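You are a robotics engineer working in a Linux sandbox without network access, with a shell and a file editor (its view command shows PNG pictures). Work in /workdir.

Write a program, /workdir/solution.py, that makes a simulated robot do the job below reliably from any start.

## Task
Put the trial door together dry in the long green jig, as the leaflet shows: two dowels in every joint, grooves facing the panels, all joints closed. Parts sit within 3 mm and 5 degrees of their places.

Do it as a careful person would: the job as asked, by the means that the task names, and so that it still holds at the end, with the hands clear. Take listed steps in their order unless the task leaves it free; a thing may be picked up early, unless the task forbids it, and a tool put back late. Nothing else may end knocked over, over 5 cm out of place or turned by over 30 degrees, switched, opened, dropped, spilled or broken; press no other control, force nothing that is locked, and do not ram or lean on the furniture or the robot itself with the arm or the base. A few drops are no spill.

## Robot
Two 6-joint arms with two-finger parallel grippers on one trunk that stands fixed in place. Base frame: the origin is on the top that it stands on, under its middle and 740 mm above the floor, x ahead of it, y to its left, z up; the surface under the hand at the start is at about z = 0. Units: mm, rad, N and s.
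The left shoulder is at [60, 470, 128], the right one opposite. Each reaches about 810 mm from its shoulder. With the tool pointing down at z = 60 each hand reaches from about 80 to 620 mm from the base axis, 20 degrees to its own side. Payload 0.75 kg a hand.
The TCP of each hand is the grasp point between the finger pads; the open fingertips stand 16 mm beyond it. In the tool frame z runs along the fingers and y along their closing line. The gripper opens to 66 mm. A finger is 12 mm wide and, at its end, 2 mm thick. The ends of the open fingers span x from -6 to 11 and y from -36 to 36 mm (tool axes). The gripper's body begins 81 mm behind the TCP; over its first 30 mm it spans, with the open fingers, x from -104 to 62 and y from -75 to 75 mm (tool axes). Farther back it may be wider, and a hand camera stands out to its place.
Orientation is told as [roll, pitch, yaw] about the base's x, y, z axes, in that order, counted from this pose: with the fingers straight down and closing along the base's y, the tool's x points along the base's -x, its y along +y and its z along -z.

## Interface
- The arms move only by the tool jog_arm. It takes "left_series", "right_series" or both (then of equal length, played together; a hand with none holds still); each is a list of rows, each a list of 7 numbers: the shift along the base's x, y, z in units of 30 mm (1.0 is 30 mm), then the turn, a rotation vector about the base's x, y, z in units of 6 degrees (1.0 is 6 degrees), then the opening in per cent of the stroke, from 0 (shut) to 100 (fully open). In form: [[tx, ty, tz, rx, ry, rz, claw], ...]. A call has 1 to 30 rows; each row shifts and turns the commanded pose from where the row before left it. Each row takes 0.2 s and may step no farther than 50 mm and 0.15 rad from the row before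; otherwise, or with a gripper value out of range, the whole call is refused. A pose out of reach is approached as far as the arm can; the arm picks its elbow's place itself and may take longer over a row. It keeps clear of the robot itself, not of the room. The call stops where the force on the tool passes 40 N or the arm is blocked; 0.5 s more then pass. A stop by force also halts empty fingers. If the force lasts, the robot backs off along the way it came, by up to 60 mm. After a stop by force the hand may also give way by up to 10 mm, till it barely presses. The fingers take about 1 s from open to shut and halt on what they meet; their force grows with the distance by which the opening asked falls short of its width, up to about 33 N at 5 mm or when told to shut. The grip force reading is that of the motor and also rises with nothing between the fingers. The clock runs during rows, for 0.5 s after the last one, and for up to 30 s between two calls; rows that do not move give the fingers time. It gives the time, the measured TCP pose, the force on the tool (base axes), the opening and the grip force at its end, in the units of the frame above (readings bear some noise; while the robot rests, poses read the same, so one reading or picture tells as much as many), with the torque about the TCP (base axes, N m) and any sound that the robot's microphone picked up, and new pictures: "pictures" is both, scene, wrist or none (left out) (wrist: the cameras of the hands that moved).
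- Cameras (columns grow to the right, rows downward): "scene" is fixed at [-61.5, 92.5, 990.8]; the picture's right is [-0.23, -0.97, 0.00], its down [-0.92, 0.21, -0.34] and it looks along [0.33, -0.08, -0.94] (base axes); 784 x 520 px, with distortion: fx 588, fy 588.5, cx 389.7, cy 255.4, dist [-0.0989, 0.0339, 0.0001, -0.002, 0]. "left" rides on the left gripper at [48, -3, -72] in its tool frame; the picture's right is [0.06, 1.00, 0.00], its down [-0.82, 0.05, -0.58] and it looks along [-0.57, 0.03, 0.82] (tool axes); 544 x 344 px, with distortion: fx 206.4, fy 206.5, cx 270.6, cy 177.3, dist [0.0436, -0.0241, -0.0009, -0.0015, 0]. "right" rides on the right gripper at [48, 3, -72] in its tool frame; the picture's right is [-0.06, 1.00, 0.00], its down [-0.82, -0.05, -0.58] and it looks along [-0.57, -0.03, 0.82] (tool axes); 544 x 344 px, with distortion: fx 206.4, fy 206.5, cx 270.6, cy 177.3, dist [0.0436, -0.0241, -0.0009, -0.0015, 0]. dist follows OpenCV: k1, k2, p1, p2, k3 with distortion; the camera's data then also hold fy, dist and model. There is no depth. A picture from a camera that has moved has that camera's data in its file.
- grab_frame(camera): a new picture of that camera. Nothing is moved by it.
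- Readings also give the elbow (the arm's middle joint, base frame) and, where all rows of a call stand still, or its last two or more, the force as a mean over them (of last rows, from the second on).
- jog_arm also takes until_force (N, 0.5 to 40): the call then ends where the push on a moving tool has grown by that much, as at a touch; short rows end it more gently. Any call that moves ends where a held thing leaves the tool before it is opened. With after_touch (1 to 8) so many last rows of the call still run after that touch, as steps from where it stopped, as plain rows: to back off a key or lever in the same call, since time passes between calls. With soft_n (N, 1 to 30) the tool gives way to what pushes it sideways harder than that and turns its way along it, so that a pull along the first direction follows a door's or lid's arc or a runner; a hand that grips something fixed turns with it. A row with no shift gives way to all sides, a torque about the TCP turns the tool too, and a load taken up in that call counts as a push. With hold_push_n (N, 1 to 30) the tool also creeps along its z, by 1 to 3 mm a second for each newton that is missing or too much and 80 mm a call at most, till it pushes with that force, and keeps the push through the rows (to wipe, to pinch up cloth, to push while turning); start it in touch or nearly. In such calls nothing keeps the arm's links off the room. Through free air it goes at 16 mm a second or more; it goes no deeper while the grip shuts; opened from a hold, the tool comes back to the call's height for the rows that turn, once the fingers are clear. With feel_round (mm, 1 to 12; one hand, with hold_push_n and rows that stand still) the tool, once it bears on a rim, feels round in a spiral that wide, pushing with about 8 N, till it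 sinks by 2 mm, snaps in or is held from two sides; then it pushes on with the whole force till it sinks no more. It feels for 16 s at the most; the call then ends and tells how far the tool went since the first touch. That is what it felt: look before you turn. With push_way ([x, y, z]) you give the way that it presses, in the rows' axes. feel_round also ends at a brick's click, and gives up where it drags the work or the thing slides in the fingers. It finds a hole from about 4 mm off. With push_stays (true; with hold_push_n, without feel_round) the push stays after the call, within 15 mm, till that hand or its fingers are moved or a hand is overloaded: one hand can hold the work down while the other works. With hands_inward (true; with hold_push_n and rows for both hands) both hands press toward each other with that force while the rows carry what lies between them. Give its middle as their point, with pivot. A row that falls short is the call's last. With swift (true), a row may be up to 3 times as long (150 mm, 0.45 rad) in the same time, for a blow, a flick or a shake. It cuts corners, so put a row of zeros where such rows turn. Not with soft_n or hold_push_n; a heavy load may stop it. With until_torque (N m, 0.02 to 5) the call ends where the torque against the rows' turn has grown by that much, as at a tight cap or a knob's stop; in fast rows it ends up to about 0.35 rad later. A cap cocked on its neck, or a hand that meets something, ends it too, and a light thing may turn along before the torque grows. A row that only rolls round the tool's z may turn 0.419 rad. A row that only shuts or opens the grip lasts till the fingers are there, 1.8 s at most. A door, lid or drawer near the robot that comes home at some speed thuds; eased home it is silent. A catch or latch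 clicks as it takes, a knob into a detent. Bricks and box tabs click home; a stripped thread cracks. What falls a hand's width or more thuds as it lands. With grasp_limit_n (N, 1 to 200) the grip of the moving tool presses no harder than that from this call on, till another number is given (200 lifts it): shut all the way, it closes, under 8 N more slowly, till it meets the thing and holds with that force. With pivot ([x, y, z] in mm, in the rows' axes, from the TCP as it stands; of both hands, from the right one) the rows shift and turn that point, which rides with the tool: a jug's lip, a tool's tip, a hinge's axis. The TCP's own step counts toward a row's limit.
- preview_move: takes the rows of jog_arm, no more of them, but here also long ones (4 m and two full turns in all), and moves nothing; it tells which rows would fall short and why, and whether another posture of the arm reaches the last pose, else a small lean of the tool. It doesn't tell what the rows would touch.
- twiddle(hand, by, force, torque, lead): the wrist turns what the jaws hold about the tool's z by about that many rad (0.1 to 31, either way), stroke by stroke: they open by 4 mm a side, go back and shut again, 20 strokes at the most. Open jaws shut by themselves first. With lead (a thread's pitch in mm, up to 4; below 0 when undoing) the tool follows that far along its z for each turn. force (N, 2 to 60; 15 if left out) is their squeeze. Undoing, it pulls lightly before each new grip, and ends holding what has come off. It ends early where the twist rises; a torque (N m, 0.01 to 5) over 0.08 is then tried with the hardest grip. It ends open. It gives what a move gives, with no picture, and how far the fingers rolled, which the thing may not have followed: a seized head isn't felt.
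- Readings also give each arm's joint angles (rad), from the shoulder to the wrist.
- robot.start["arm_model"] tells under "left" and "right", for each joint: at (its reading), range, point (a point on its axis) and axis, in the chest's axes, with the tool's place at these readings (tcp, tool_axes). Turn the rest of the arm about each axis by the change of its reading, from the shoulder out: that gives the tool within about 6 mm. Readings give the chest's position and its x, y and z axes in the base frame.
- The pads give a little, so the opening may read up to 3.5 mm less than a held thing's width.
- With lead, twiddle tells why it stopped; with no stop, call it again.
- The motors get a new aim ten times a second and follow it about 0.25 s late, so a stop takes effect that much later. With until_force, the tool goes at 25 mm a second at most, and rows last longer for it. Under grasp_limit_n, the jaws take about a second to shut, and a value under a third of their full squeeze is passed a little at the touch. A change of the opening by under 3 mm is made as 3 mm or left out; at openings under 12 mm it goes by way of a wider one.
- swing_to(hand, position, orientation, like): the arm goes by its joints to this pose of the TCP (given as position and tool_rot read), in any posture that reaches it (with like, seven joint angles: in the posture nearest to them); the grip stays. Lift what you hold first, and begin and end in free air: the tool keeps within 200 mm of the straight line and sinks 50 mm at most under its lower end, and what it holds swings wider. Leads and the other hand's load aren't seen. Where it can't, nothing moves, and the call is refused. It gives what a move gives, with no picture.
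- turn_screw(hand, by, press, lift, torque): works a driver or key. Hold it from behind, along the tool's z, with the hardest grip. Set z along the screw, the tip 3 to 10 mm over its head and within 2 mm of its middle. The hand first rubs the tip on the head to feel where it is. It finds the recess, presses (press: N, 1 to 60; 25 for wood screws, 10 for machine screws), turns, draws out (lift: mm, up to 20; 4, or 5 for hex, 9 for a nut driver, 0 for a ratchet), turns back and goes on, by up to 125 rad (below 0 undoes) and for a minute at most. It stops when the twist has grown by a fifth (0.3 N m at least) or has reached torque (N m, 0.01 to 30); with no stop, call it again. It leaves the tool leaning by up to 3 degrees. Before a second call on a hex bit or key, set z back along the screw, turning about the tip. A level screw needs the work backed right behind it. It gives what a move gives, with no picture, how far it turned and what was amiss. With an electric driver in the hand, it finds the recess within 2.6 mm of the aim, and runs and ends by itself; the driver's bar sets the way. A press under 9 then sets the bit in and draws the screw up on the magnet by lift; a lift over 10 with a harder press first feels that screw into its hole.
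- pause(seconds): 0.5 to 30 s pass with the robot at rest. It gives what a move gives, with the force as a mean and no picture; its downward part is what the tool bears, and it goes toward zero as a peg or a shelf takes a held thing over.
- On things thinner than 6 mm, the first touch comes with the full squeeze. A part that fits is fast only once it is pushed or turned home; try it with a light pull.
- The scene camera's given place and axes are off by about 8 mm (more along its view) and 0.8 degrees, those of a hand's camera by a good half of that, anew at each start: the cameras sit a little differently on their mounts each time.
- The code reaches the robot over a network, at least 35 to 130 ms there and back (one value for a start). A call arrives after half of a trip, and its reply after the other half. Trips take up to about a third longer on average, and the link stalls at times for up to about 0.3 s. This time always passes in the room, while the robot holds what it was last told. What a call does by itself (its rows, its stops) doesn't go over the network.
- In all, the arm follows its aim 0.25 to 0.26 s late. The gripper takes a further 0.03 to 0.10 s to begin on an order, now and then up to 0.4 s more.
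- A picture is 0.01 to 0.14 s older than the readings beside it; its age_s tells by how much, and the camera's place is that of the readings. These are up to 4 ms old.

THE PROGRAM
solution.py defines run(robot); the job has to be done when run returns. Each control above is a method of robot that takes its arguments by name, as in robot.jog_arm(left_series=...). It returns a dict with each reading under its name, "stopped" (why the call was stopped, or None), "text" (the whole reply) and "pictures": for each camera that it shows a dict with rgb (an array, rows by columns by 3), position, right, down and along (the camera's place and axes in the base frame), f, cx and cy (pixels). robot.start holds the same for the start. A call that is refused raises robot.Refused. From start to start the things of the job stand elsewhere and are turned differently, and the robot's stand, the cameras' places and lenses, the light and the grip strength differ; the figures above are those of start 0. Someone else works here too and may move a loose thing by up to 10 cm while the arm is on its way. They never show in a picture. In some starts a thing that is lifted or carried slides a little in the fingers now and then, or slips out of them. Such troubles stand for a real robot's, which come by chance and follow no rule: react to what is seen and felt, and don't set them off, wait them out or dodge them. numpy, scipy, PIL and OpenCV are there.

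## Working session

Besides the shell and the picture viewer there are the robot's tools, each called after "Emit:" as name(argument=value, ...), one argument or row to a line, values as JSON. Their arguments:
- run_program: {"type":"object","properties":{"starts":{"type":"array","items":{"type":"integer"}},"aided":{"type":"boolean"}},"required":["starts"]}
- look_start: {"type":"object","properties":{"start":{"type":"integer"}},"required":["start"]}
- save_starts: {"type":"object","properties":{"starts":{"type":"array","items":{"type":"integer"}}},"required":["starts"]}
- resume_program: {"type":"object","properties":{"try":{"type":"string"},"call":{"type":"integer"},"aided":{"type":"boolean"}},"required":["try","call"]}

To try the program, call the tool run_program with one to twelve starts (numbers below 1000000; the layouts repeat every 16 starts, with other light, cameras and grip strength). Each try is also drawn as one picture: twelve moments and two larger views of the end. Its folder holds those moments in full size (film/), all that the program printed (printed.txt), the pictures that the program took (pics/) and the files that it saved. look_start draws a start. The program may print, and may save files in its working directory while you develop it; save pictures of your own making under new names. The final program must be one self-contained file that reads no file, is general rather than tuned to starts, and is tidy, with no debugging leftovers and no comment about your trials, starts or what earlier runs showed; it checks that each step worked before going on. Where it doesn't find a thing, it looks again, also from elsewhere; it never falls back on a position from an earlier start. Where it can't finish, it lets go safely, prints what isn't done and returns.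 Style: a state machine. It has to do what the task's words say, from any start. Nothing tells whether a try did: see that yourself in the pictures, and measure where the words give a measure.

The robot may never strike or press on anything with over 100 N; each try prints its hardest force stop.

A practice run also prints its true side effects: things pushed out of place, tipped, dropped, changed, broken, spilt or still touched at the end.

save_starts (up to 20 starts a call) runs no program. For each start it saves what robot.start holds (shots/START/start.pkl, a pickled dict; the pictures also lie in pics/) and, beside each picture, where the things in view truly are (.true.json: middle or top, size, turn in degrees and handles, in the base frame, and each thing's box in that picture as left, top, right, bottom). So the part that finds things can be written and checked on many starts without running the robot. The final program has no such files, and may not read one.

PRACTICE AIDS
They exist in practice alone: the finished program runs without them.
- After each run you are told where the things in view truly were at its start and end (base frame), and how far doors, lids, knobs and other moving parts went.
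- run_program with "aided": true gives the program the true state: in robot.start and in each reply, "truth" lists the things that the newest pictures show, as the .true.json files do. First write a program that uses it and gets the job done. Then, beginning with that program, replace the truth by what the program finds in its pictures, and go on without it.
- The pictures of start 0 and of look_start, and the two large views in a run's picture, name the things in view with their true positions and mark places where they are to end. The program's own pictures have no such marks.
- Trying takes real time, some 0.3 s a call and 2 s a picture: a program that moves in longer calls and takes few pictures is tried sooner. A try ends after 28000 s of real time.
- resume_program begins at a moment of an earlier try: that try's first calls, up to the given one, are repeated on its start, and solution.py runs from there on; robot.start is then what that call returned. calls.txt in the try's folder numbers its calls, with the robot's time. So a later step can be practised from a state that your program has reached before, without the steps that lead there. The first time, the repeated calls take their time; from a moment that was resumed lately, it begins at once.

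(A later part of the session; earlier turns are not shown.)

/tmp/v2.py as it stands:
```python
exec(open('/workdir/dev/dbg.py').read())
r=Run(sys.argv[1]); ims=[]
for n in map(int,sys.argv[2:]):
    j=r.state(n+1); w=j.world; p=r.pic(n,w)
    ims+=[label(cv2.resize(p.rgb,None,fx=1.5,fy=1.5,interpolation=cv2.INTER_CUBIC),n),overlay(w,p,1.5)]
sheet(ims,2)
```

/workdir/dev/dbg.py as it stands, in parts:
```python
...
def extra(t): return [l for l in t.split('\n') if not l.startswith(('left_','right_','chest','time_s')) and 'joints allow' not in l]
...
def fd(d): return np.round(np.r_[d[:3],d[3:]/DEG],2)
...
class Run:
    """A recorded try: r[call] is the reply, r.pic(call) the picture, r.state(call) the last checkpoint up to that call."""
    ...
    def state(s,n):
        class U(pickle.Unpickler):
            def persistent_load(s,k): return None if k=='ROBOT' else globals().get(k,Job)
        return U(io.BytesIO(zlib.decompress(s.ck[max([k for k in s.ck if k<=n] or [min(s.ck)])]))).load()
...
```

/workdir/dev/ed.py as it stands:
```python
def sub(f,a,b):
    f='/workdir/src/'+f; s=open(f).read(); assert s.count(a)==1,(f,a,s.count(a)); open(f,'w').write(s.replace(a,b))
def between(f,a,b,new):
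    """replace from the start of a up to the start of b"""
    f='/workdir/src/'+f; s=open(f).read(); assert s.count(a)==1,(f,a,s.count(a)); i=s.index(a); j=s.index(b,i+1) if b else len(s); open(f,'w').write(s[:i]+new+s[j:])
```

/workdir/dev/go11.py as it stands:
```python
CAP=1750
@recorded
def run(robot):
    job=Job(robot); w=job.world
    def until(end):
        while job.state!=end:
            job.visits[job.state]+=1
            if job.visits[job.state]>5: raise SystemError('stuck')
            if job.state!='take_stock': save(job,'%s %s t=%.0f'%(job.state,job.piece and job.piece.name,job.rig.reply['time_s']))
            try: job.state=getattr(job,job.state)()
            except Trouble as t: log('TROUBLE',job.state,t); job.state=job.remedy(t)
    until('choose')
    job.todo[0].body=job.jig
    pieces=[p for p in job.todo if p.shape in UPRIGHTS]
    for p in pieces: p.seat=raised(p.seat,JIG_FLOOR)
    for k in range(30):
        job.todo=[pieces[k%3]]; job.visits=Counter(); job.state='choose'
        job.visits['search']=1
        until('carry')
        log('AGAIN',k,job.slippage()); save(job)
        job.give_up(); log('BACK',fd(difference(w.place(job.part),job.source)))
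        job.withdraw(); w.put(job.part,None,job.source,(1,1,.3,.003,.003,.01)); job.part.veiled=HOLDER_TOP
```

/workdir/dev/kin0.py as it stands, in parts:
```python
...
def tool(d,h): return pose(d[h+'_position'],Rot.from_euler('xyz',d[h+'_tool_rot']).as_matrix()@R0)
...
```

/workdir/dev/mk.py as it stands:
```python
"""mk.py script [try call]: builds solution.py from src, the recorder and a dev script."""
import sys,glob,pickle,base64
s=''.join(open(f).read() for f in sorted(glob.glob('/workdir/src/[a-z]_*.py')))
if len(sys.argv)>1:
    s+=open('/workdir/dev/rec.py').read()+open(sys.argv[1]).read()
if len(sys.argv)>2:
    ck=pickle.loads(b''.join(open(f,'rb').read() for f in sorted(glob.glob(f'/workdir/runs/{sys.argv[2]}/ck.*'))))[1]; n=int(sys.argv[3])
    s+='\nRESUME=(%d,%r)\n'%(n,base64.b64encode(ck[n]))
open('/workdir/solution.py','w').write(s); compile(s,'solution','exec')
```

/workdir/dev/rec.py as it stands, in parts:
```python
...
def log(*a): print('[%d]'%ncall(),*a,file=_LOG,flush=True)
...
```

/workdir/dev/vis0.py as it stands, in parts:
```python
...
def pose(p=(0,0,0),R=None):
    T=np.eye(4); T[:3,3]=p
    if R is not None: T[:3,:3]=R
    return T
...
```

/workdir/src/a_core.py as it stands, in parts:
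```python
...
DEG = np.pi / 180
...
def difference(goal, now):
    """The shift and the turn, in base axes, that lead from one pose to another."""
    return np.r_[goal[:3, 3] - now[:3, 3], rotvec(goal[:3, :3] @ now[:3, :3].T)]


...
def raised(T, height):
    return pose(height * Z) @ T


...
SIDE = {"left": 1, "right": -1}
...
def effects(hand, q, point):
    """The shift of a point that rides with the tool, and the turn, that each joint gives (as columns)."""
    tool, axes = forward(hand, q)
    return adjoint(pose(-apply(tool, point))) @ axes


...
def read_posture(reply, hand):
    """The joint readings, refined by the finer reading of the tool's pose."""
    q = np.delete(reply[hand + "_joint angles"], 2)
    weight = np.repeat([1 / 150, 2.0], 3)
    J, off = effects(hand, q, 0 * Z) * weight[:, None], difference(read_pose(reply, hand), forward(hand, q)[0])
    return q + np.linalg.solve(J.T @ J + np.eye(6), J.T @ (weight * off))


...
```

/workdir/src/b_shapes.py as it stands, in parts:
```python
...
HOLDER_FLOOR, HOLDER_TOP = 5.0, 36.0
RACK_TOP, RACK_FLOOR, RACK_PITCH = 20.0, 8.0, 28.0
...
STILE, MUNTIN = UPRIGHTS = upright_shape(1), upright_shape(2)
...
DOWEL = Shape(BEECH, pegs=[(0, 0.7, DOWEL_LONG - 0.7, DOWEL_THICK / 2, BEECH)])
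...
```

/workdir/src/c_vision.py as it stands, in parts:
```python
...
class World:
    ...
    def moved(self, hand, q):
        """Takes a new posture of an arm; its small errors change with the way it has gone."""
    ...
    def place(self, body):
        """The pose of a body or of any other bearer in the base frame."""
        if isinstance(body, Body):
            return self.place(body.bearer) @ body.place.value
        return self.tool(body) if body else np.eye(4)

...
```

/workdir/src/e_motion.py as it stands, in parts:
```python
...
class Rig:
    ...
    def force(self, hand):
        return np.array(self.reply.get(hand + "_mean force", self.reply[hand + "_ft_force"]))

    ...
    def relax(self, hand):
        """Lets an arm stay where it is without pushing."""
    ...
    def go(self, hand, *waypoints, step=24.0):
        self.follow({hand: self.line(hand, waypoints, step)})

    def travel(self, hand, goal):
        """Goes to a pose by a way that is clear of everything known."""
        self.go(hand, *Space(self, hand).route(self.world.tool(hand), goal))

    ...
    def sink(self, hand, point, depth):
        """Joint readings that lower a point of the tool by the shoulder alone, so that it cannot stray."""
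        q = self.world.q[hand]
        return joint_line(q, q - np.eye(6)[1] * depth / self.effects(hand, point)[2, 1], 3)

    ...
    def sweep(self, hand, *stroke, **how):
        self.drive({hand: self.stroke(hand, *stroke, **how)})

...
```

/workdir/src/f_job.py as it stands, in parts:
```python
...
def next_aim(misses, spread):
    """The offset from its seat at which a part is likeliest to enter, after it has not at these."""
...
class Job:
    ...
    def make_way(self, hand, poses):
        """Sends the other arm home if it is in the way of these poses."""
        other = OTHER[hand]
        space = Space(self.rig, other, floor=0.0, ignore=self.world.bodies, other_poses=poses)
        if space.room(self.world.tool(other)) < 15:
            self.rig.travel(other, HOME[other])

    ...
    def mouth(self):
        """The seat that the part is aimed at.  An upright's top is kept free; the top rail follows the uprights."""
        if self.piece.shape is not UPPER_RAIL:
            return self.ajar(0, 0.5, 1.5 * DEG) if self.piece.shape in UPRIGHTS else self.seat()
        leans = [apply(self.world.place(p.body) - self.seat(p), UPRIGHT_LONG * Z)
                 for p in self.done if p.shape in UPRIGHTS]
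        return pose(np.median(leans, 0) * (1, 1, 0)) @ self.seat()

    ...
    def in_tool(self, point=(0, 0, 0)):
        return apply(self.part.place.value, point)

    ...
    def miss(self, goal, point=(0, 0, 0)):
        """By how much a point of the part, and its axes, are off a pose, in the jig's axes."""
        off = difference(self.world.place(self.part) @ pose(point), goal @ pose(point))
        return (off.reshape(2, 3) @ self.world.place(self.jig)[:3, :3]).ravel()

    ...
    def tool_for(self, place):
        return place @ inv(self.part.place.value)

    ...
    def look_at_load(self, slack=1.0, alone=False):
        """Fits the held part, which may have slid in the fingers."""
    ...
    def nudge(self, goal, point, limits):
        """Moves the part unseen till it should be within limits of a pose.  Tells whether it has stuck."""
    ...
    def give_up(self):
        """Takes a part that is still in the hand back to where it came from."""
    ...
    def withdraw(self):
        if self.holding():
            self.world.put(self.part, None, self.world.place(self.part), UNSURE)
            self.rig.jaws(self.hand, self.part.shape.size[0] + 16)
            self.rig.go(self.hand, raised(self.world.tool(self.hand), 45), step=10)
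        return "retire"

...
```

```bash
cd /workdir; for d in runs/083_*; do echo $d $(grep -c AGAIN $d/log.txt); grep -h "TROUBLE\|slippage [1-9]\|Error" $d/log.txt; done
```

```text
runs/083_start106 4
[125] TROUBLE reach the part is not where it was
[154] TROUBLE search the part cannot be found
[182] TROUBLE search the part cannot be found
[210] TROUBLE search the part cannot be found
[240] TROUBLE search the part cannot be found
    if job.visits[job.state]>5: raise SystemError('stuck')
SystemError: stuck
runs/083_start108 4
[138] TROUBLE reach the part is not where it was
[164] TROUBLE search the part cannot be found
[193] TROUBLE search the part cannot be found
[222] TROUBLE search the part cannot be found
[249] TROUBLE search the part cannot be found
    if job.visits[job.state]>5: raise SystemError('stuck')
SystemError: stuck
runs/083_start115 3
[103] TROUBLE reach the part is not where it was
[132] TROUBLE search the part cannot be found
[160] TROUBLE search the part cannot be found
[188] TROUBLE search the part cannot be found
[217] TROUBLE search the part cannot be found
    if job.visits[job.state]>5: raise SystemError('stuck')
SystemError: stuck
runs/083_start127 3
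[99] TROUBLE reach the part is not where it was
[129] TROUBLE search the part cannot be found
[157] TROUBLE search the part cannot be found
[185] TROUBLE search the part cannot be found
[214] TROUBLE search the part cannot be found
    if job.visits[job.state]>5: raise SystemError('stuck')
SystemError: stuck
runs/083_start63 3
[100] TROUBLE reach the part is not where it was
[130] TROUBLE search the part cannot be found
[158] TROUBLE search the part cannot be found
[186] TROUBLE search the part cannot be found
[216] TROUBLE search the part cannot be found
    if job.visits[job.state]>5: raise SystemError('stuck')
SystemError: stuck
runs/083_start66 4
[132] TROUBLE grasp the fingers did not close on the part
[171] TROUBLE grasp the fingers did not close on the part
[201] TROUBLE search the part cannot be found
[224] TROUBLE grasp the fingers did not close on the part
[264] TROUBLE grasp the fingers did not close on the part
    if job.visits[job.state]>5: raise SystemError('stuck')
SystemError: stuck
runs/083_start69 3
[98] TROUBLE reach the part is not where it was
[125] TROUBLE search the part cannot be found
[154] TROUBLE search the part cannot be found
[183] TROUBLE search the part cannot be found
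[210] TROUBLE search the part cannot be found
    if job.visits[job.state]>5: raise SystemError('stuck')
SystemError: stuck
runs/083_start77 7
[90] TROUBLE hoist a move was cut short
[228] TROUBLE reach the part is not where it was
[257] TROUBLE search the part cannot be found
[285] TROUBLE search the part cannot be found
[313] TROUBLE search the part cannot be found
[342] TROUBLE search the part cannot be found
    if job.visits[job.state]>5: raise SystemError('stuck')
SystemError: stuck
runs/083_start78 4
[127] TROUBLE reach the part is not where it was
[153] TROUBLE search the part cannot be found
[182] TROUBLE search the part cannot be found
[209] TROUBLE search the part cannot be found
[236] TROUBLE search the part cannot be found
    if job.visits[job.state]>5: raise SystemError('stuck')
SystemError: stuck
runs/083_start83 5
[162] TROUBLE reach the part is not where it was
[191] TROUBLE search the part cannot be found
[219] TROUBLE search the part cannot be found
[247] TROUBLE search the part cannot be found
[276] TROUBLE search the part cannot be found
    if job.visits[job.state]>5: raise SystemError('stuck')
SystemError: stuck
runs/083_start87 2
runs/083_start97 4
[125] TROUBLE grasp a move was cut short
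[153] TROUBLE search the part cannot be found
[182] TROUBLE search the part cannot be found
[211] TROUBLE search the part cannot be found
[238] TROUBLE search the part cannot be found
    if job.visits[job.state]>5: raise SystemError('stuck')
SystemError: stuck
```

```bash
cd /workdir && dev/lr 083_start69 30 128 150 | head -120
```

```text
[31] fit [ 12. 42. 180.05] [263.1 387.8 6.2] [ 0.25 -0.14 -179.39] 91
[31] fit [ 12. 42. 180.05] [413.6 389.5 5.3] [-0.29 0.12 0.44] 91
[31] fit [ 12. 42. 180.05] [338.3 387.8 6.2] [ 0.42 -0.11 -179.71] 87
[31] bores [0.35 0.99] ends [[0.57, 1.0], [0.35, 1.0], [0.3, 0.53]]
[31] jig [321. 53.7 -0.2] [0.02 0.25 0.48] [array([ 0.12, 0.42, -0.56, -2.3 , 1.6 , -2.42]), array([ 0.79, -0.02, 0.46, -0.73, -2.69, 1.66])]
[31] [ 24. 351. 42.3] [-99.7 0.1 -0.6] [ 0.09 -0.58 0.07]
[ 12. 346. 42.] [137.9 -35.7 4.2] [ -0.05 2.91 174.86]
[ 12. 346. 42.] [ 46.3 -248.5 5.9] [-0.28 0.31 90.01]
[ 5. 118. 189.] [ 30.2 -316.6 4.7] [-0.19 0.95 90.02]
[ 5. 118. 189.] [ 31.1 -374.2 6. ] [-0.38 -1.11 89.91]
[ 12. 42. 180.05] [-55.1 334.6 6.1] [ 0.27 0.13 -179.89]
[ 12. 42. 180.05] [ 95.5 334.9 5.9] [-0.31 -0.13 -0.12]
[ 12. 42. 180.05] [ 20.2 333.9 6.5] [ 0.46 0.13 179.79]
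[31] ## choose None t=84
[31] grip left 28 0 0 39.6 81
[31] ## reach left stile t=84
[33] look [0.59 0.6 ]
[33] look part 0.92
[33] ## grasp left stile t=100
[36] width 11.2 25.7
[36] ## hoist left stile t=106
[38] slippage 0
[40] look [0.54 0.23]
[40] look load 0.71
[40] held 55 [-1.55 0.29 -0.08 0.13 0.56 -0.14]
[41] slippage 0
[41] AGAIN 0 0
[44] look [0.65 0.13]
[44] look load 0.69
[45] nudge [-1.19 0.75 0.88 0.16 0.03 0.26]
[46] nudge [ 0.08 -0.05 0.49 0.16 0.14 0.25]
[49] BACK [ 7.08 -1.46 10.78 -0.58 -1.95 -0.25]
[51] ## choose left stile t=136
[51] grip left 28 0 9 39.0 35
[51] grip left 28 0 12 38.7 42
[51] grip left 28 0 15 38.3 48
[51] grip left 28 0 18 38.0 53
[51] ## reach muntin t=136
[54] look [0. 0.]
[54] look part 0.97
[54] ## grasp muntin t=148
[57] width 11.2 25.6
[57] ## hoist muntin t=154
[59] slippage 0
[61] look [0. 0.]
[61] look load 0.92
[61] held 55 [-0.55 -1.5 0.33 -0.25 0.19 -0.1 ]
[62] slippage 0
[62] AGAIN 1 0
[65] look [0. 0.]
[65] look load 0.94
[66] nudge [-0.58 0.72 -0.05 0.15 -0.22 -0.04]
[67] nudge [-0.2 0.04 0.13 0.07 -0.31 -0.07]
[70] BACK [ 6.51 0.02 13.83 -0.47 -1.98 -0.31]
[72] ## choose muntin t=184
[72] grip left 28 0 45 30.6 38
[72] grip left 28 0 48 22.8 45
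[72] grip left 28 0 51 15.4 51
[72] ## reach right stile t=184
[77] look [0.63 0.65]
[77] look part 0.59
[77] ## grasp right stile t=203
[81] width 11.2 26.4
[81] ## hoist right stile t=211
[83] slippage 0
[85] look [0.63 0.65]
[85] look load 0.13
[85] held 55 [ 0. -0.49 0.45 -0.29 -0. -0. ]
[86] slippage 0
[86] AGAIN 2 0
[89] look [0.64 0.63]
[89] look load 0.16
[90] nudge [-0.33 -1.13 -0.32 -0.31 0.21 0.03]
[91] nudge [ 0.13 -0.39 -0.25 -0.41 0.2 0.26]
[94] BACK [ 5.54 -9.58 19.21 -1.72 -1.54 0.69]
[96] ## choose right stile t=240
[96] grip left 28 0 0 39.3 81
[96] ## reach left stile t=240
[98] look [0.68 0.62]
[98] look part 0.15
[98] TROUBLE reach the part is not where it was
[98] ## search left stile t=246
[125] TROUBLE search the part cannot be found
[125] ## search left stile t=315
```

View /workdir/runs/083_start69/film.png

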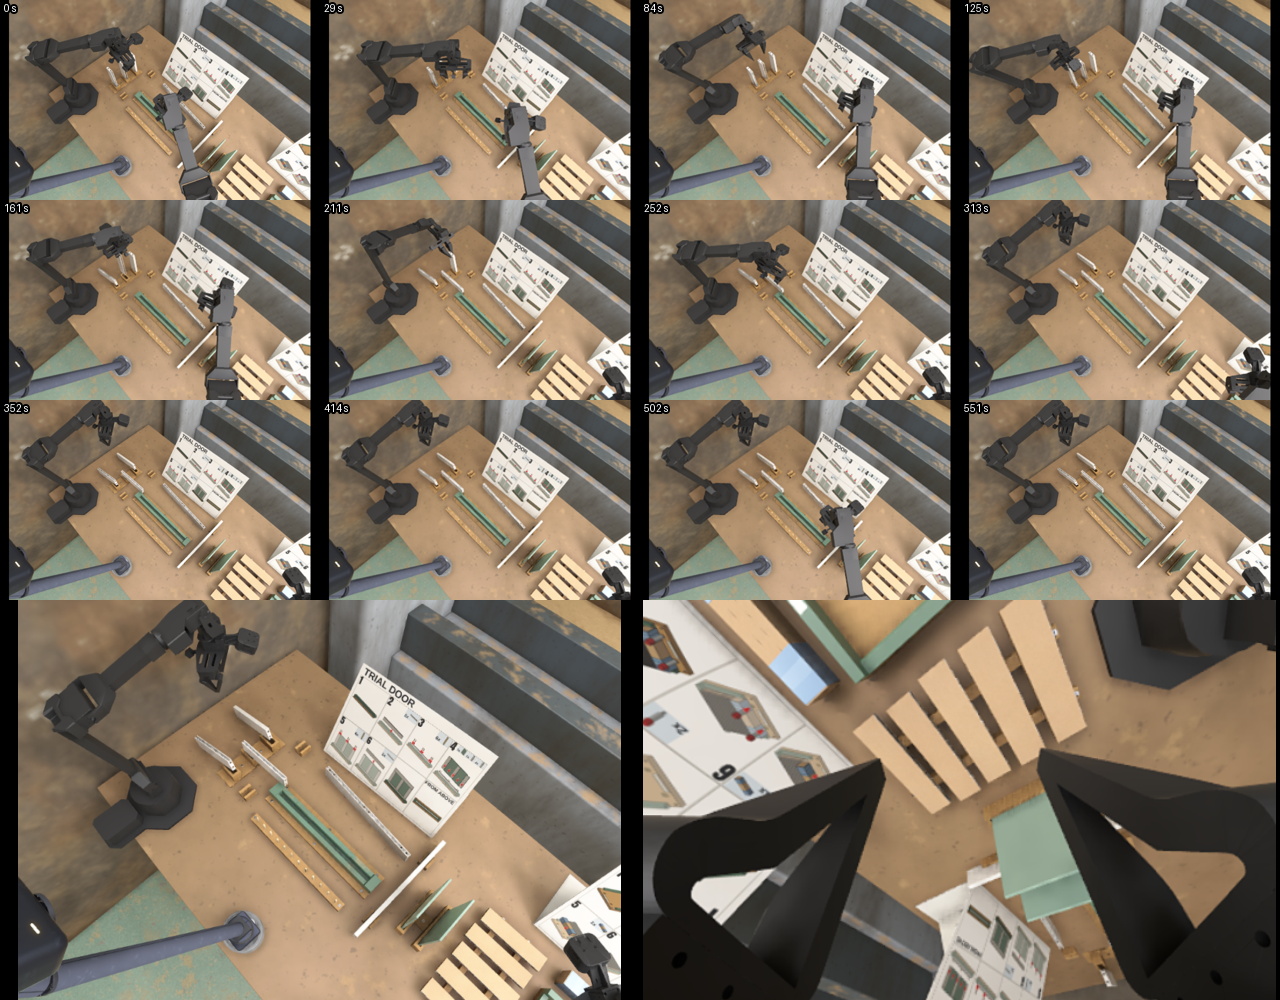

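```bash
cd /workdir && grep -h BACK runs/083_*/log.txt | cut -c1-70 | paste - - ; cat > /tmp/pb.py <<'EOF'
exec(open('/workdir/dev/dbg.py').read())
r=Run(sys.argv[1]); a,b=map(int,sys.argv[2:4]); j=r.state(a); w=j.world; h=j.hand
for n in range(a,b+1):
    d=r[n]; w.moved(h,read_posture(d,h)); print(n,d['call'],len(d['args'].get(h+'_series',[])),fd(difference(w.place(j.part),j.source)),d.get(h+'_mean force'),d[h+'_grip_width'])
EOF
python3 /tmp/pb.py 083_start69 44 50; python3 /tmp/pb.py 083_start69 65 71; python3 /tmp/pb.py 083_start69 89 95; python3 /tmp/v2.py 083_start69 44 54
```

```text
[49] BACK [-1.71  0.25  0.11  0.05  0.09  0.14]	[73] BACK [ 7.48 -1.68 15.7  -0.98 -2.15 -0.59]
[94] BACK [-0.13  0.13  0.53  0.03 -0.24 -0.14]	[120] BACK [-0.88 -0.39 -0.08 -0.32 -0.01  0.02]
[52] BACK [ 3.31 -1.39  3.25 -0.23 -0.56  0.12]	[78] BACK [ 9.12  6.63 12.48  0.21 -2.39  0.06]
[103] BACK [ 0.42  1.28 -0.16  0.    0.21 -0.01]	[133] BACK [ 7.31 -5.43  9.42 -1.42 -2.13 -0.36]
[50] BACK [  8.09 -12.21  27.97  -3.04  -1.85   1.66]	[73] BACK [ 9.03 -0.2  19.55 -0.7  -2.73 -0.72]
[99] BACK [  7.8  -10.25  17.66  -2.12  -2.51   0.41]	[49] BACK [  7.87 -10.67  24.29  -2.53  -1.48   1.39]
[71] BACK [ 0.22 -0.02  0.54  0.04  0.1  -0.06]	[95] BACK [  7.14 -11.9   14.85  -2.11  -1.76  -0.56]
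[51] BACK [ 6.31 -8.21 20.09 -2.13 -1.45  1.22]	[72] BACK [ 5.93 -0.01 12.56 -0.54 -1.65 -0.55]
[96] BACK [  4.46 -10.33  11.13  -2.08  -1.32   0.  ]	[49] BACK [1.9  0.69 0.31 0.29 0.15 0.5 ]
[73] BACK [ 1.57 -1.07  0.47 -0.25  0.02 -0.02]	[97] BACK [ 7.97 -4.52  9.87 -1.09 -1.69  0.19]
[120] BACK [1.95 0.21 0.74 0.18 0.39 0.54]	[49] BACK [ 7.08 -1.46 10.78 -0.58 -1.95 -0.25]
[70] BACK [ 6.51  0.02 13.83 -0.47 -1.98 -0.31]	[94] BACK [ 5.54 -9.58 19.21 -1.72 -1.54  0.69]
[55] BACK [-0.12 -0.91  0.38 -0.05  0.33  0.18]	[75] BACK [-0.16 -0.25  0.33  0.    0.13 -0.1 ]
[123] BACK [-0.59  0.48  0.62 -0.01 -0.05  0.04]	[145] BACK [-1.01 -0.16  0.44 -0.13  0.21 -0.07]
[170] BACK [ 5.27 -2.91 12.13 -0.94 -1.79 -0.47]	[195] BACK [ 4.21 -7.1  12.19 -1.85 -1.78  0.08]
[223] BACK [ 6.79 -6.18 23.49 -2.07 -1.55  1.47]	[51] BACK [ 0.2  -0.19  0.43 -0.03 -0.   -0.24]
[72] BACK [10.25  7.24 14.98  0.58 -2.31 -0.68]	[101] BACK [ 11.11 -22.57  30.5   -3.35  -2.74   0.92]
[122] BACK [ 0.5  -1.3   0.79 -0.01  0.16  0.02]	[53] BACK [-1.38 -1.34  0.18 -0.18  0.27 -0.01]
[72] BACK [-0.03 -0.28  0.46  0.03 -0.04  0.23]	[100] BACK [ 6.14 -9.36 12.52 -1.56 -1.83  0.62]
[127] BACK [  4.96 -10.25  19.65  -1.87  -1.32   1.35]	[157] BACK [-0.1  -1.03  0.08  0.18 -0.06  0.2 ]
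[56] BACK [ 6.81  3.81  8.51  0.46 -1.67  0.39]	[78] BACK [ 9.17  4.05 10.77  0.18 -2.18  0.38]
[49] BACK [-0.25 -1.18  0.37 -0.19  0.1  -0.14]	[68] BACK [ 8.53  0.18 11.89 -0.32 -1.99 -0.49]
[92] BACK [ 9.15 -8.07 20.65 -1.83 -1.71  1.26]	[117] BACK [10.31 -3.91 10.53 -0.84 -2.15 -0.03]
44 grab_frame 0 [ 0.51  0.05 50.79  0.07 -0.17  0.27] [4.92, -2.46, 2.87] 11.2
45 jog_arm 6 [-1.19  0.74 35.88  0.16  0.03  0.26] [2.21, -0.51, 2.93] 11.2
46 jog_arm 4 [ 0.08 -0.05 35.49  0.16  0.14  0.25] [-4.58, 1.99, -4.24] 11.2
47 jog_arm 30 [-0.12  0.87 29.88  0.14 -0.24  0.3 ] None 11.2
48 jog_arm 19 [ 3.6  -0.2  29.38 -0.39 -1.45  0.03] [2.78, 0.12, 16.62] 11.2
49 jog_arm 13 [ 7.08 -1.46 10.78 -0.58 -1.95 -0.25] [-3.34, 2.93, 24.34] 11.2
50 jog_arm 3 [ 1.11 -1.1   0.51 -0.09 -0.27 -0.24] [-0.22, 1.1, 7.12] 28.3
65 grab_frame 0 [ 0.11  1.07 48.65  0.16 -0.21 -0.05] [0.96, -0.26, 3.5] 11.2
66 jog_arm 6 [-0.58  0.71 34.95  0.15 -0.21 -0.04] [0.56, 0.18, 3.11] 11.2
67 jog_arm 4 [-0.2   0.03 35.13  0.07 -0.31 -0.07] [0.68, 0.1, 0.19] 11.2
68 jog_arm 30 [ 0.43  2.23 29.78  0.34 -0.18 -0.18] None 11.2
69 jog_arm 17 [ 3.88  1.45 29.39  0.11 -1.   -0.03] [2.2, -0.92, 18.06] 11.2
70 jog_arm 13 [ 6.51  0.02 13.83 -0.47 -1.98 -0.31] [-1.17, -1.05, 24.12] 11.5
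71 jog_arm 3 [-0.68 -0.3   1.02 -0.07 -0.04 -0.03] [0.53, -0.53, 6.32] 28.6
89 grab_frame 0 [-0.   -1.52 49.15 -0.35 -0.04  0.14] [1.11, 0.14, 2.47] 11.2
90 jog_arm 5 [-0.32 -1.13 34.68 -0.31  0.2   0.03] [1.18, 0.66, 2.74] 11.2
91 jog_arm 4 [ 0.13 -0.38 34.75 -0.41  0.2   0.26] [1.05, -0.03, -0.28] 11.2
92 jog_arm 30 [-0.51 -4.31 29.74 -0.87  0.07  0.33] None 11.2
93 jog_arm 16 [ 1.74 -6.3  29.39 -1.26 -0.4   0.44] [2.34, 2.83, 15.1] 11.2
94 jog_arm 13 [ 5.54 -9.58 19.21 -1.72 -1.54  0.69] [-1.32, 3.15, 23.36] 11.5
95 jog_arm 3 [-0.65 -1.54  0.59 -0.29 -0.02  0.2 ] [0.92, 1.44, 6.75] 28.3
```

View /workdir/pics/a.png

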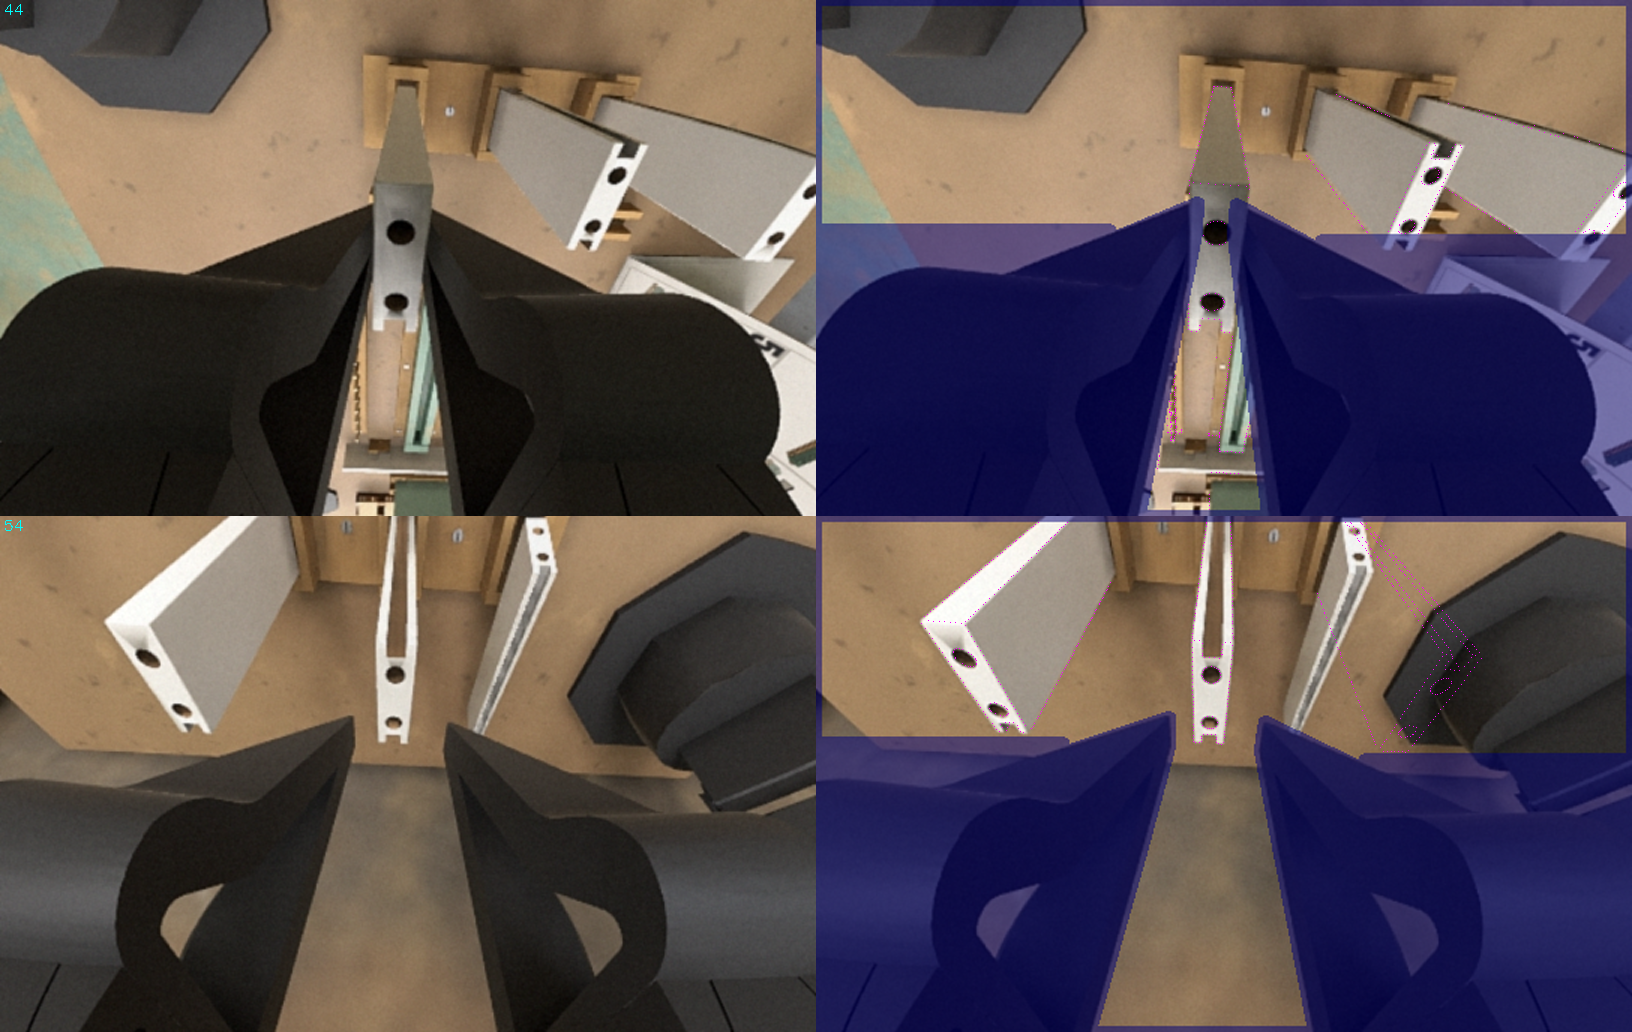

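```bash
cd /workdir && dev/lr 083_start77 77 100 150; cat > /tmp/cs.py <<'EOF'
exec(open('/workdir/dev/dbg.py').read())
r=Run(sys.argv[1])
for n in range(int(sys.argv[2]),int(sys.argv[3])+1):
    d=r[n]; print(n,d['call'],d['left_position'],np.round(read_posture(d,'left')/DEG),[l[:260] for l in extra(d['text'])])
EOF
python3 /tmp/cs.py 083_start77 84 90; python3 /tmp/cs.py 083_start87 77 80; grep -c "cut short" runs/0{59,66,69,71}_*/log.txt | grep -v ":0"
```

```text
[77] ## choose muntin t=193
[77] grip left 28 0 0 39.0 78
[77] ## reach left stile t=193
[80] look [0.53 0.53]
[80] look part 0.91
[80] ## grasp left stile t=205
[87] width 11.1 21.8
[87] ## hoist left stile t=218
[88] STOP stopped in row 9 (left hand): the held thing left the tool; the commanded pose is now the measured one
[90] TROUBLE hoist a move was cut short
[90] ## let_go left stile t=222
[92] ## search left stile t=226
84 jog_arm [267.9, 336.6, 177.3] [ 32. -18. 119.   1.  83. -56.] []
85 jog_arm [267.9, 336.6, 177.3] [ 32. -18. 119.   1.  83. -56.] []
86 jog_arm [267.9, 336.6, 177.3] [ 32. -18. 119.   1.  83. -56.] []
87 jog_arm [268.0, 336.8, 177.3] [ 32. -18. 119.   1.  83. -56.] []
88 jog_arm [269.1, 335.8, 215.2] [ 32. -18. 112.   1.  90. -56.] ['stopped in row 9 (left hand): the held thing left the tool; the commanded pose is now the measured one']
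89 swing_to [269.1, 335.8, 215.2] [ 32. -18. 112.   1.  90. -56.] []
90 swing_to [269.1, 335.8, 215.2] [ 32. -18. 112.   1.  90. -56.] []
77 jog_arm [344.1, 440.5, 203.8] [ 11. -15. 111.  -8.  83. 105.] []
78 jog_arm [344.7, 440.5, 186.1] [ 11. -15. 114.  -8.  78. 105.] []
79 jog_arm [344.7, 440.6, 186.3] [ 12. -15. 114.  -8.  78. 105.] ["left hand out of reach, approached as far as the arm can: row 1 (row 1: the arm can't take that pose from this posture; short by 0.0 mm and 0.052 rad)"]
80 swing_to [345.2, 440.4, 186.3] [ 12. -15. 114.  -8.  78. 105.] []
runs/059_start72/log.txt:1
runs/069_start102/log.txt:1
runs/069_start105/log.txt:2
runs/069_start106/log.txt:2
runs/069_start108/log.txt:1
runs/071_start129/log.txt:1
```

```bash
cd /workdir && diff -r src /tmp/src_069 | head -70; grep -n "def give_up" -A20 src/f_job.py
```

```text
diff -r src/f_job.py /tmp/src_069/f_job.py
294,304d293
<     def slippage(self):
<         """How far a held upright has slid down in the fingers, if that is much.  The bores in its top show it."""
<         pictures, held = [self.rig.picture(self.hand)], self.part.place
< 
<         def fit(drop):
<             held.value = held.value @ pose(-drop * Z)
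<             darkness = 1 - shade(self.world, pictures, self.part, [(0, y, UPRIGHT_LONG) for y in HOLES], 6 * Y)
<             return max(darkness, 0.45 * (drop == 0)), drop
< 
<         return note('  slippage', self.world.best_of(fit, (0, *range(8, 34)))[1])
< 
389d377
<         for hand in SIDE:
524,528d511
<         drop = self.piece.shape in UPRIGHTS and self.slippage()
<         if drop:
<             rig.go(hand, raised(start, drop), step=4)
<             self.trouble = "the part slides in the fingers"
<             return "let_go"
544,545d526
<         if self.part.share < 0.4 and self.piece.shape not in (DOWEL, FALLEN_RAIL):
<             raise Trouble("the part is not seen in the hand")
961:    def give_up(self):
962-        """Takes a part that is still in the hand back to where it came from."""
963-        if not self.part or self.part.bearer not in SIDE or self.piece.body:
964-            return "withdraw"
965-        rig, goal = self.rig, self.tool_for(self.source)
966-        self.hand = hand = self.part.bearer
967-        rim = RACK_TOP - RACK_FLOOR if self.part.shape is DOWEL else HOLDER_TOP - HOLDER_FLOOR
968-        rig.go(hand, raised(self.world.tool(hand), 20), step=5)
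969-        self.make_way(hand, [goal, raised(goal, 60)])
970-        rig.travel(hand, raised(goal, 50))
971-        self.look_at_load(2, alone=True)
972-        self.nudge(lambda: raised(self.source, rim + 4), 0 * Z, (0.6, 0.6, 2, 0.01, 0.01, 0.01))
973-        path = rig.line(hand, [self.tool_for(raised(self.source, rim - 9))], step=0.3)
974-        rig.sweep(hand, path, self.in_tool(), (2.5, 2.5), pace=0.7)
975-        rig.go(hand, self.tool_for(self.source), step=3)
976-        return "withdraw"
977-
978-    def withdraw(self):
979-        if self.holding():
980-            self.world.put(self.part, None, self.world.place(self.part), UNSURE)
981-            self.rig.jaws(self.hand, self.part.shape.size[0] + 16)
```

```bash
cd /workdir && python3 - <<'EOF'
exec(open('/workdir/dev/ed.py').read())
between('f_job.py','    def give_up(self):','    def withdraw(self):','''    def give_up(self):
        """Takes a part that is still in the hand back to its holder, and feels for the holder's mouth."""
        if not self.part or self.part.bearer not in SIDE or self.piece.body:
            return "withdraw"
        rig, goal, misses = self.rig, self.tool_for(self.source), []
        self.hand = hand = self.part.bearer
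        rim = RACK_TOP - RACK_FLOOR if self.part.shape is DOWEL else HOLDER_TOP - HOLDER_FLOOR
        rig.go(hand, raised(self.world.tool(hand), 20), step=5)
        self.make_way(hand, [goal, raised(goal, 60)])
        rig.travel(hand, raised(goal, 50))
        self.look_at_load(2, alone=True)
        for _ in range(20):
            way = rig.effects(hand, self.in_tool())[:3, 1]
            aim = pose(next_aim(misses, (1.2, 1.2, 0.1)) + (rim - 1) * Z + 4 * way / way[2]) @ self.source
            self.nudge(lambda: aim, 0 * Z, (0.5, 0.5, 1.5, 0.015, 0.012, 0.015))
            rig.sweep(hand, rig.sink(hand, self.in_tool(), 7), self.in_tool())
            misses.append(self.miss(self.source)[:3] * (1, 1, 0))
            rig.sweep(hand, rig.sink(hand, self.in_tool(), 0.5), self.in_tool(), (1.5, 1.5), 4.5)
            log('  peck', misses[-1], fd(self.miss(self.source)), rig.force(hand))
            if self.miss(self.source)[2] < rim - 5:
                break
            rig.relax(hand)
            rig.go(hand, raised(self.world.tool(hand), 7), step=3)
        rig.go(hand, self.tool_for(self.source), step=3)
        return "withdraw"

''')
EOF
sed -i 's/^CAP=1750/CAP=1900/' dev/go11.py; python3 - <<'EOF'
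s=open('/workdir/dev/go11.py').read()
s=s.replace("if p.shape in UPRIGHTS]","if p.shape in UPRIGHTS or p.name=='left panel']").replace("pieces[k%3]","pieces[k%4] if k<4 else [p for p in pieces if p.shape is STILE][k%2]").replace("job.visits[job.state]>5","job.visits[job.state]>3")
open('/workdir/dev/go11.py','w').write(s)
EOF
python3 dev/mk.py dev/go11.py; cat dev/go11.py
```

```text
CAP=1900
@recorded
def run(robot):
    job=Job(robot); w=job.world
    def until(end):
        while job.state!=end:
            job.visits[job.state]+=1
            if job.visits[job.state]>3: raise SystemError('stuck')
            if job.state!='take_stock': save(job,'%s %s t=%.0f'%(job.state,job.piece and job.piece.name,job.rig.reply['time_s']))
            try: job.state=getattr(job,job.state)()
            except Trouble as t: log('TROUBLE',job.state,t); job.state=job.remedy(t)
    until('choose')
    job.todo[0].body=job.jig
    pieces=[p for p in job.todo if p.shape in UPRIGHTS or p.name=='left panel']
    for p in pieces: p.seat=raised(p.seat,JIG_FLOOR)
    for k in range(30):
        job.todo=[pieces[k%4] if k<4 else [p for p in pieces if p.shape is STILE][k%2]]; job.visits=Counter(); job.state='choose'
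        job.visits['search']=1
        until('carry')
        log('AGAIN',k,job.slippage()); save(job)
        job.give_up(); log('BACK',fd(difference(w.place(job.part),job.source)))
        job.withdraw(); w.put(job.part,None,job.source,(1,1,.3,.003,.003,.01)); job.part.veiled=HOLDER_TOP
```

Emit:
run_program(
  starts=[63,87,106,127,115,108,66,105,72,77,102,129],
)

```text
start 63: the program ran to its end; ended at 1177 s after 522 calls; force stops 0; side effects: none; picture: runs/084_start63/film.png
truly, at the start (base frame, mm): 
truly, at the end (base frame, mm): 
der(robot))
         ~~~~^^^^^^^^^^^^^^^^^
  File "solution.py", line 2225, in run
    until('carry')
    ~~~~~^^^^^^^^^
  File "solution.py", line 2214, in until
    if job.visits[job.state]>3: raise SystemError('stuck')
                                ^^^^^^^^^^^^^^^^^^^^^^^^^^
SystemError: stuck

start 87: the program ran to its end; ended at 1144 s after 489 calls; force stops 0; side effects: none; picture: runs/084_start87/film.png
truly, at the start (base frame, mm): 
truly, at the end (base frame, mm): 
der(robot))
         ~~~~^^^^^^^^^^^^^^^^^
  File "solution.py", line 2225, in run
    until('carry')
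    ~~~~~^^^^^^^^^
  File "solution.py", line 2214, in until
    if job.visits[job.state]>3: raise SystemError('stuck')
                                ^^^^^^^^^^^^^^^^^^^^^^^^^^
SystemError: stuck

start 106: the program ran to its end; ended at 1033 s after 439 calls; force stops 0; side effects: none; picture: runs/084_start106/film.png
truly, at the start (base frame, mm): 
truly, at the end (base frame, mm): 
der(robot))
         ~~~~^^^^^^^^^^^^^^^^^
  File "solution.py", line 2225, in run
    until('carry')
    ~~~~~^^^^^^^^^
  File "solution.py", line 2214, in until
    if job.visits[job.state]>3: raise SystemError('stuck')
                                ^^^^^^^^^^^^^^^^^^^^^^^^^^
SystemError: stuck

start 127: the program ran to its end; ended at 864 s after 384 calls; force stops 0; side effects: none; picture: runs/084_start127/film.png
truly, at the start (base frame, mm): 
truly, at the end (base frame, mm): 
der(robot))
         ~~~~^^^^^^^^^^^^^^^^^
  File "solution.py", line 2225, in run
    until('carry')
    ~~~~~^^^^^^^^^
  File "solution.py", line 2214, in until
    if job.visits[job.state]>3: raise SystemError('stuck')
                                ^^^^^^^^^^^^^^^^^^^^^^^^^^
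SystemError: stuck

start 115: the program ran to its end; ended at 953 s after 422 calls; force stops 0; side effects: none; picture: runs/084_start115/film.png
truly, at the start (base frame, mm): 
truly, at the end (base frame, mm): 
der(robot))
         ~~~~^^^^^^^^^^^^^^^^^
  File "solution.py", line 2225, in run
    until('carry')
    ~~~~~^^^^^^^^^
  File "solution.py", line 2214, in until
    if job.visits[job.state]>3: raise SystemError('stuck')
                                ^^^^^^^^^^^^^^^^^^^^^^^^^^
SystemError: stuck

start 108: the program ran to its end; ended at 930 s after 404 calls; force stops 0; side effects: none; picture: runs/084_start108/film.png
truly, at the start (base frame, mm): 
truly, at the end (base frame, mm): white door stile middle [366.0, 298.0, 27.0], turned 0.0 degrees; white door stile middle [366.0, -198.0, 27.0], turned 0.0 degrees; white end rail middle [231.0, 479.0, 10.0], turned 176.0 degrees; white middle rail middle [341.0, 384.0, 96.0], turned -90.0 degrees; white end rail middle [416.0, 384.0, 96.0], turned 90.0 degrees; green door panel middle [442.0, -172.0, 41.0], turned -120.0 degrees; green door panel middle [350.0, -325.0, 101.0], turned 0.0 degrees; fluted dowel middle [220.0, 204.0, 26.0], turned -90.0 degrees; fluted dowel middle [220.0, 176.0, 26.0], turned -90.0 degrees; bored rail middle [355.0, -484.0, 26.0], turned -90.0 degrees; bored rail middle [296.0, -481.0, 26.0], turned -90.0 degrees; bored rail middle [414.0, -479.0, 26.0], turned -89.0 degrees; bored rail middle [237.0, -484.0, 26.0], turned -90.0 degrees; bored rail middle [473.0, -485.0, 26.0], turned -89.0 degrees; blue-taped backing block middle [492.0, -720.0, 21.0], turned 90.0 degrees; leaflet middle [649.0, -720.0, 133.0], turned -90.0 degrees
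der(robot))
         ~~~~^^^^^^^^^^^^^^^^^
  File "solution.py", line 2225, in run
    until('carry')
    ~~~~~^^^^^^^^^
  File "solution.py", line 2214, in until
    if job.visits[job.state]>3: raise SystemError('stuck')
                                ^^^^^^^^^^^^^^^^^^^^^^^^^^
SystemError: stuck

start 66: the program ran to its end; ended at 1298 s after 569 calls; force stops 0; side effects: none; picture: runs/084_start66/film.png
truly, at the start (base frame, mm): 
truly, at the end (base frame, mm): 
der(robot))
         ~~~~^^^^^^^^^^^^^^^^^
  File "solution.py", line 2225, in run
    until('carry')
    ~~~~~^^^^^^^^^
  File "solution.py", line 2214, in until
    if job.visits[job.state]>3: raise SystemError('stuck')
                                ^^^^^^^^^^^^^^^^^^^^^^^^^^
SystemError: stuck

start 105: the program ran to its end; ended at 572 s after 237 calls; force stops 0; side effects: none; picture: runs/084_start105/film.png
truly, at the start (base frame, mm): 
truly, at the end (base frame, mm): 
der(robot))
         ~~~~^^^^^^^^^^^^^^^^^
  File "solution.py", line 2225, in run
    until('carry')
    ~~~~~^^^^^^^^^
  File "solution.py", line 2214, in until
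    if job.visits[job.state]>3: raise SystemError('stuck')
                                ^^^^^^^^^^^^^^^^^^^^^^^^^^
SystemError: stuck

start 72: the program ran to its end; ended at 1677 s after 807 calls; force stops 0; side effects: door rail is still touched; picture: runs/084_start72/film.png
truly, at the start (base frame, mm): 
truly, at the end (base frame, mm): 
mand, 2, 0).tolist()))
                                  ^^^^^^^^^^^^^^^^^^^^^^^^^^^^^^^^^^^^^^^
  File "solution.py", line 2159, in f
    if time.time()-_T0[0]>CAP: raise SystemError('real time is up')
                               ^^^^^^^^^^^^^^^^^^^^^^^^^^^^^^^^^^^^
SystemError: real time is up

start 77: the program ran to its end; ended at 1352 s after 599 calls; force stops 0; side effects: none; picture: runs/084_start77/film.png
truly, at the start (base frame, mm): 
truly, at the end (base frame, mm): 
der(robot))
         ~~~~^^^^^^^^^^^^^^^^^
  File "solution.py", line 2225, in run
    until('carry')
    ~~~~~^^^^^^^^^
  File "solution.py", line 2214, in until
    if job.visits[job.state]>3: raise SystemError('stuck')
                                ^^^^^^^^^^^^^^^^^^^^^^^^^^
SystemError: stuck

start 102: the program ran to its end; ended at 1080 s after 455 calls; force stops 0; side effects: none; picture: runs/084_start102/film.png
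truly, at the start (base frame, mm): 
truly, at the end (base frame, mm): 
der(robot))
         ~~~~^^^^^^^^^^^^^^^^^
  File "solution.py", line 2225, in run
    until('carry')
    ~~~~~^^^^^^^^^
  File "solution.py", line 2214, in until
    if job.visits[job.state]>3: raise SystemError('stuck')
                                ^^^^^^^^^^^^^^^^^^^^^^^^^^
SystemError: stuck

start 129: the program ran to its end; ended at 886 s after 374 calls; force stops 0; side effects: none; picture: runs/084_start129/film.png
truly, at the start (base frame, mm): 
truly, at the end (base frame, mm): 
der(robot))
         ~~~~^^^^^^^^^^^^^^^^^
  File "solution.py", line 2225, in run
    until('carry')
    ~~~~~^^^^^^^^^
  File "solution.py", line 2214, in until
    if job.visits[job.state]>3: raise SystemError('stuck')
                                ^^^^^^^^^^^^^^^^^^^^^^^^^^
SystemError: stuck
```

```bash
cd /workdir; for d in runs/084_*; do echo $d $(grep -c AGAIN $d/log.txt) pecks: $(awk '/peck/{n++} /BACK/{printf "%d ",n; n=0}' $d/log.txt); grep -h "TROUBLE\|slippage [1-9]\|^[A-Za-z<].*\(Error\|Trouble\)" $d/log.txt; done;  grep -h BACK runs/084_*/log.txt | sed 's/.*BACK \[//' | awk '{print $3}' | sort -n | tail -8 | paste -s
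```

```text
runs/084_start102 6 pecks: 2 1 20 1 20 1
[400] TROUBLE reach the part is not where it was
[426] TROUBLE search the part cannot be found
[455] TROUBLE search the part cannot be found
SystemError: stuck
runs/084_start105 1 pecks: 18
[178]   slippage 8
[209] TROUBLE search the part cannot be found
[237] TROUBLE search the part cannot be found
SystemError: stuck
runs/084_start106 5 pecks: 1 20 1 17 1
[383] TROUBLE reach the part is not where it was
[411] TROUBLE search the part cannot be found
[439] TROUBLE search the part cannot be found
SystemError: stuck
runs/084_start108 6 pecks: 1 9 1 1 20 1
[349] TROUBLE reach the part is not where it was
[375] TROUBLE search the part cannot be found
[404] TROUBLE search the part cannot be found
SystemError: stuck
runs/084_start115 7 pecks: 1 2 6 1 1 17 1
[201]   slippage 16
[365] TROUBLE reach the part is not where it was
[394] TROUBLE search the part cannot be found
[422] TROUBLE search the part cannot be found
SystemError: stuck
runs/084_start127 5 pecks: 1 1 1 20 1
[290] TROUBLE hoist a move was cut short
[327] TROUBLE reach the part is not where it was
[356] TROUBLE search the part cannot be found
[384] TROUBLE search the part cannot be found
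SystemError: stuck
runs/084_start129 4 pecks: 20 2 1 13
[319] TROUBLE reach the part is not where it was
[345] TROUBLE search the part cannot be found
[374] TROUBLE search the part cannot be found
SystemError: stuck
runs/084_start63 7 pecks: 1 20 1 1 1 19 2
[465] TROUBLE reach the part is not where it was
[494] TROUBLE search the part cannot be found
[522] TROUBLE search the part cannot be found
SystemError: stuck
runs/084_start66 6 pecks: 1 16 1 1 17 20
[61]   slippage 16
[512] TROUBLE reach the part is not where it was
[541] TROUBLE search the part cannot be found
[569] TROUBLE search the part cannot be found
SystemError: stuck
runs/084_start72 27 pecks: 1 1 20 1 2 1 1 1 3 2 2 1 1 1 2 1 6 1 1 1 2 1 2 1 1 1 1
[393] TROUBLE hoist a move was cut short
SystemError: real time is up
runs/084_start77 9 pecks: 1 20 4 1 1 1 1 20 1
[543] TROUBLE reach the part is not where it was
[571] TROUBLE search the part cannot be found
[599] TROUBLE search the part cannot be found
SystemError: stuck
runs/084_start87 5 pecks: 1 2 14 16 18
[435] TROUBLE reach the part is not where it was
[462] TROUBLE search the part cannot be found
[489] TROUBLE search the part cannot be found
SystemError: stuck
17.03	18.44	18.55	19.43	19.73	21.49	21.6	23.42
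```

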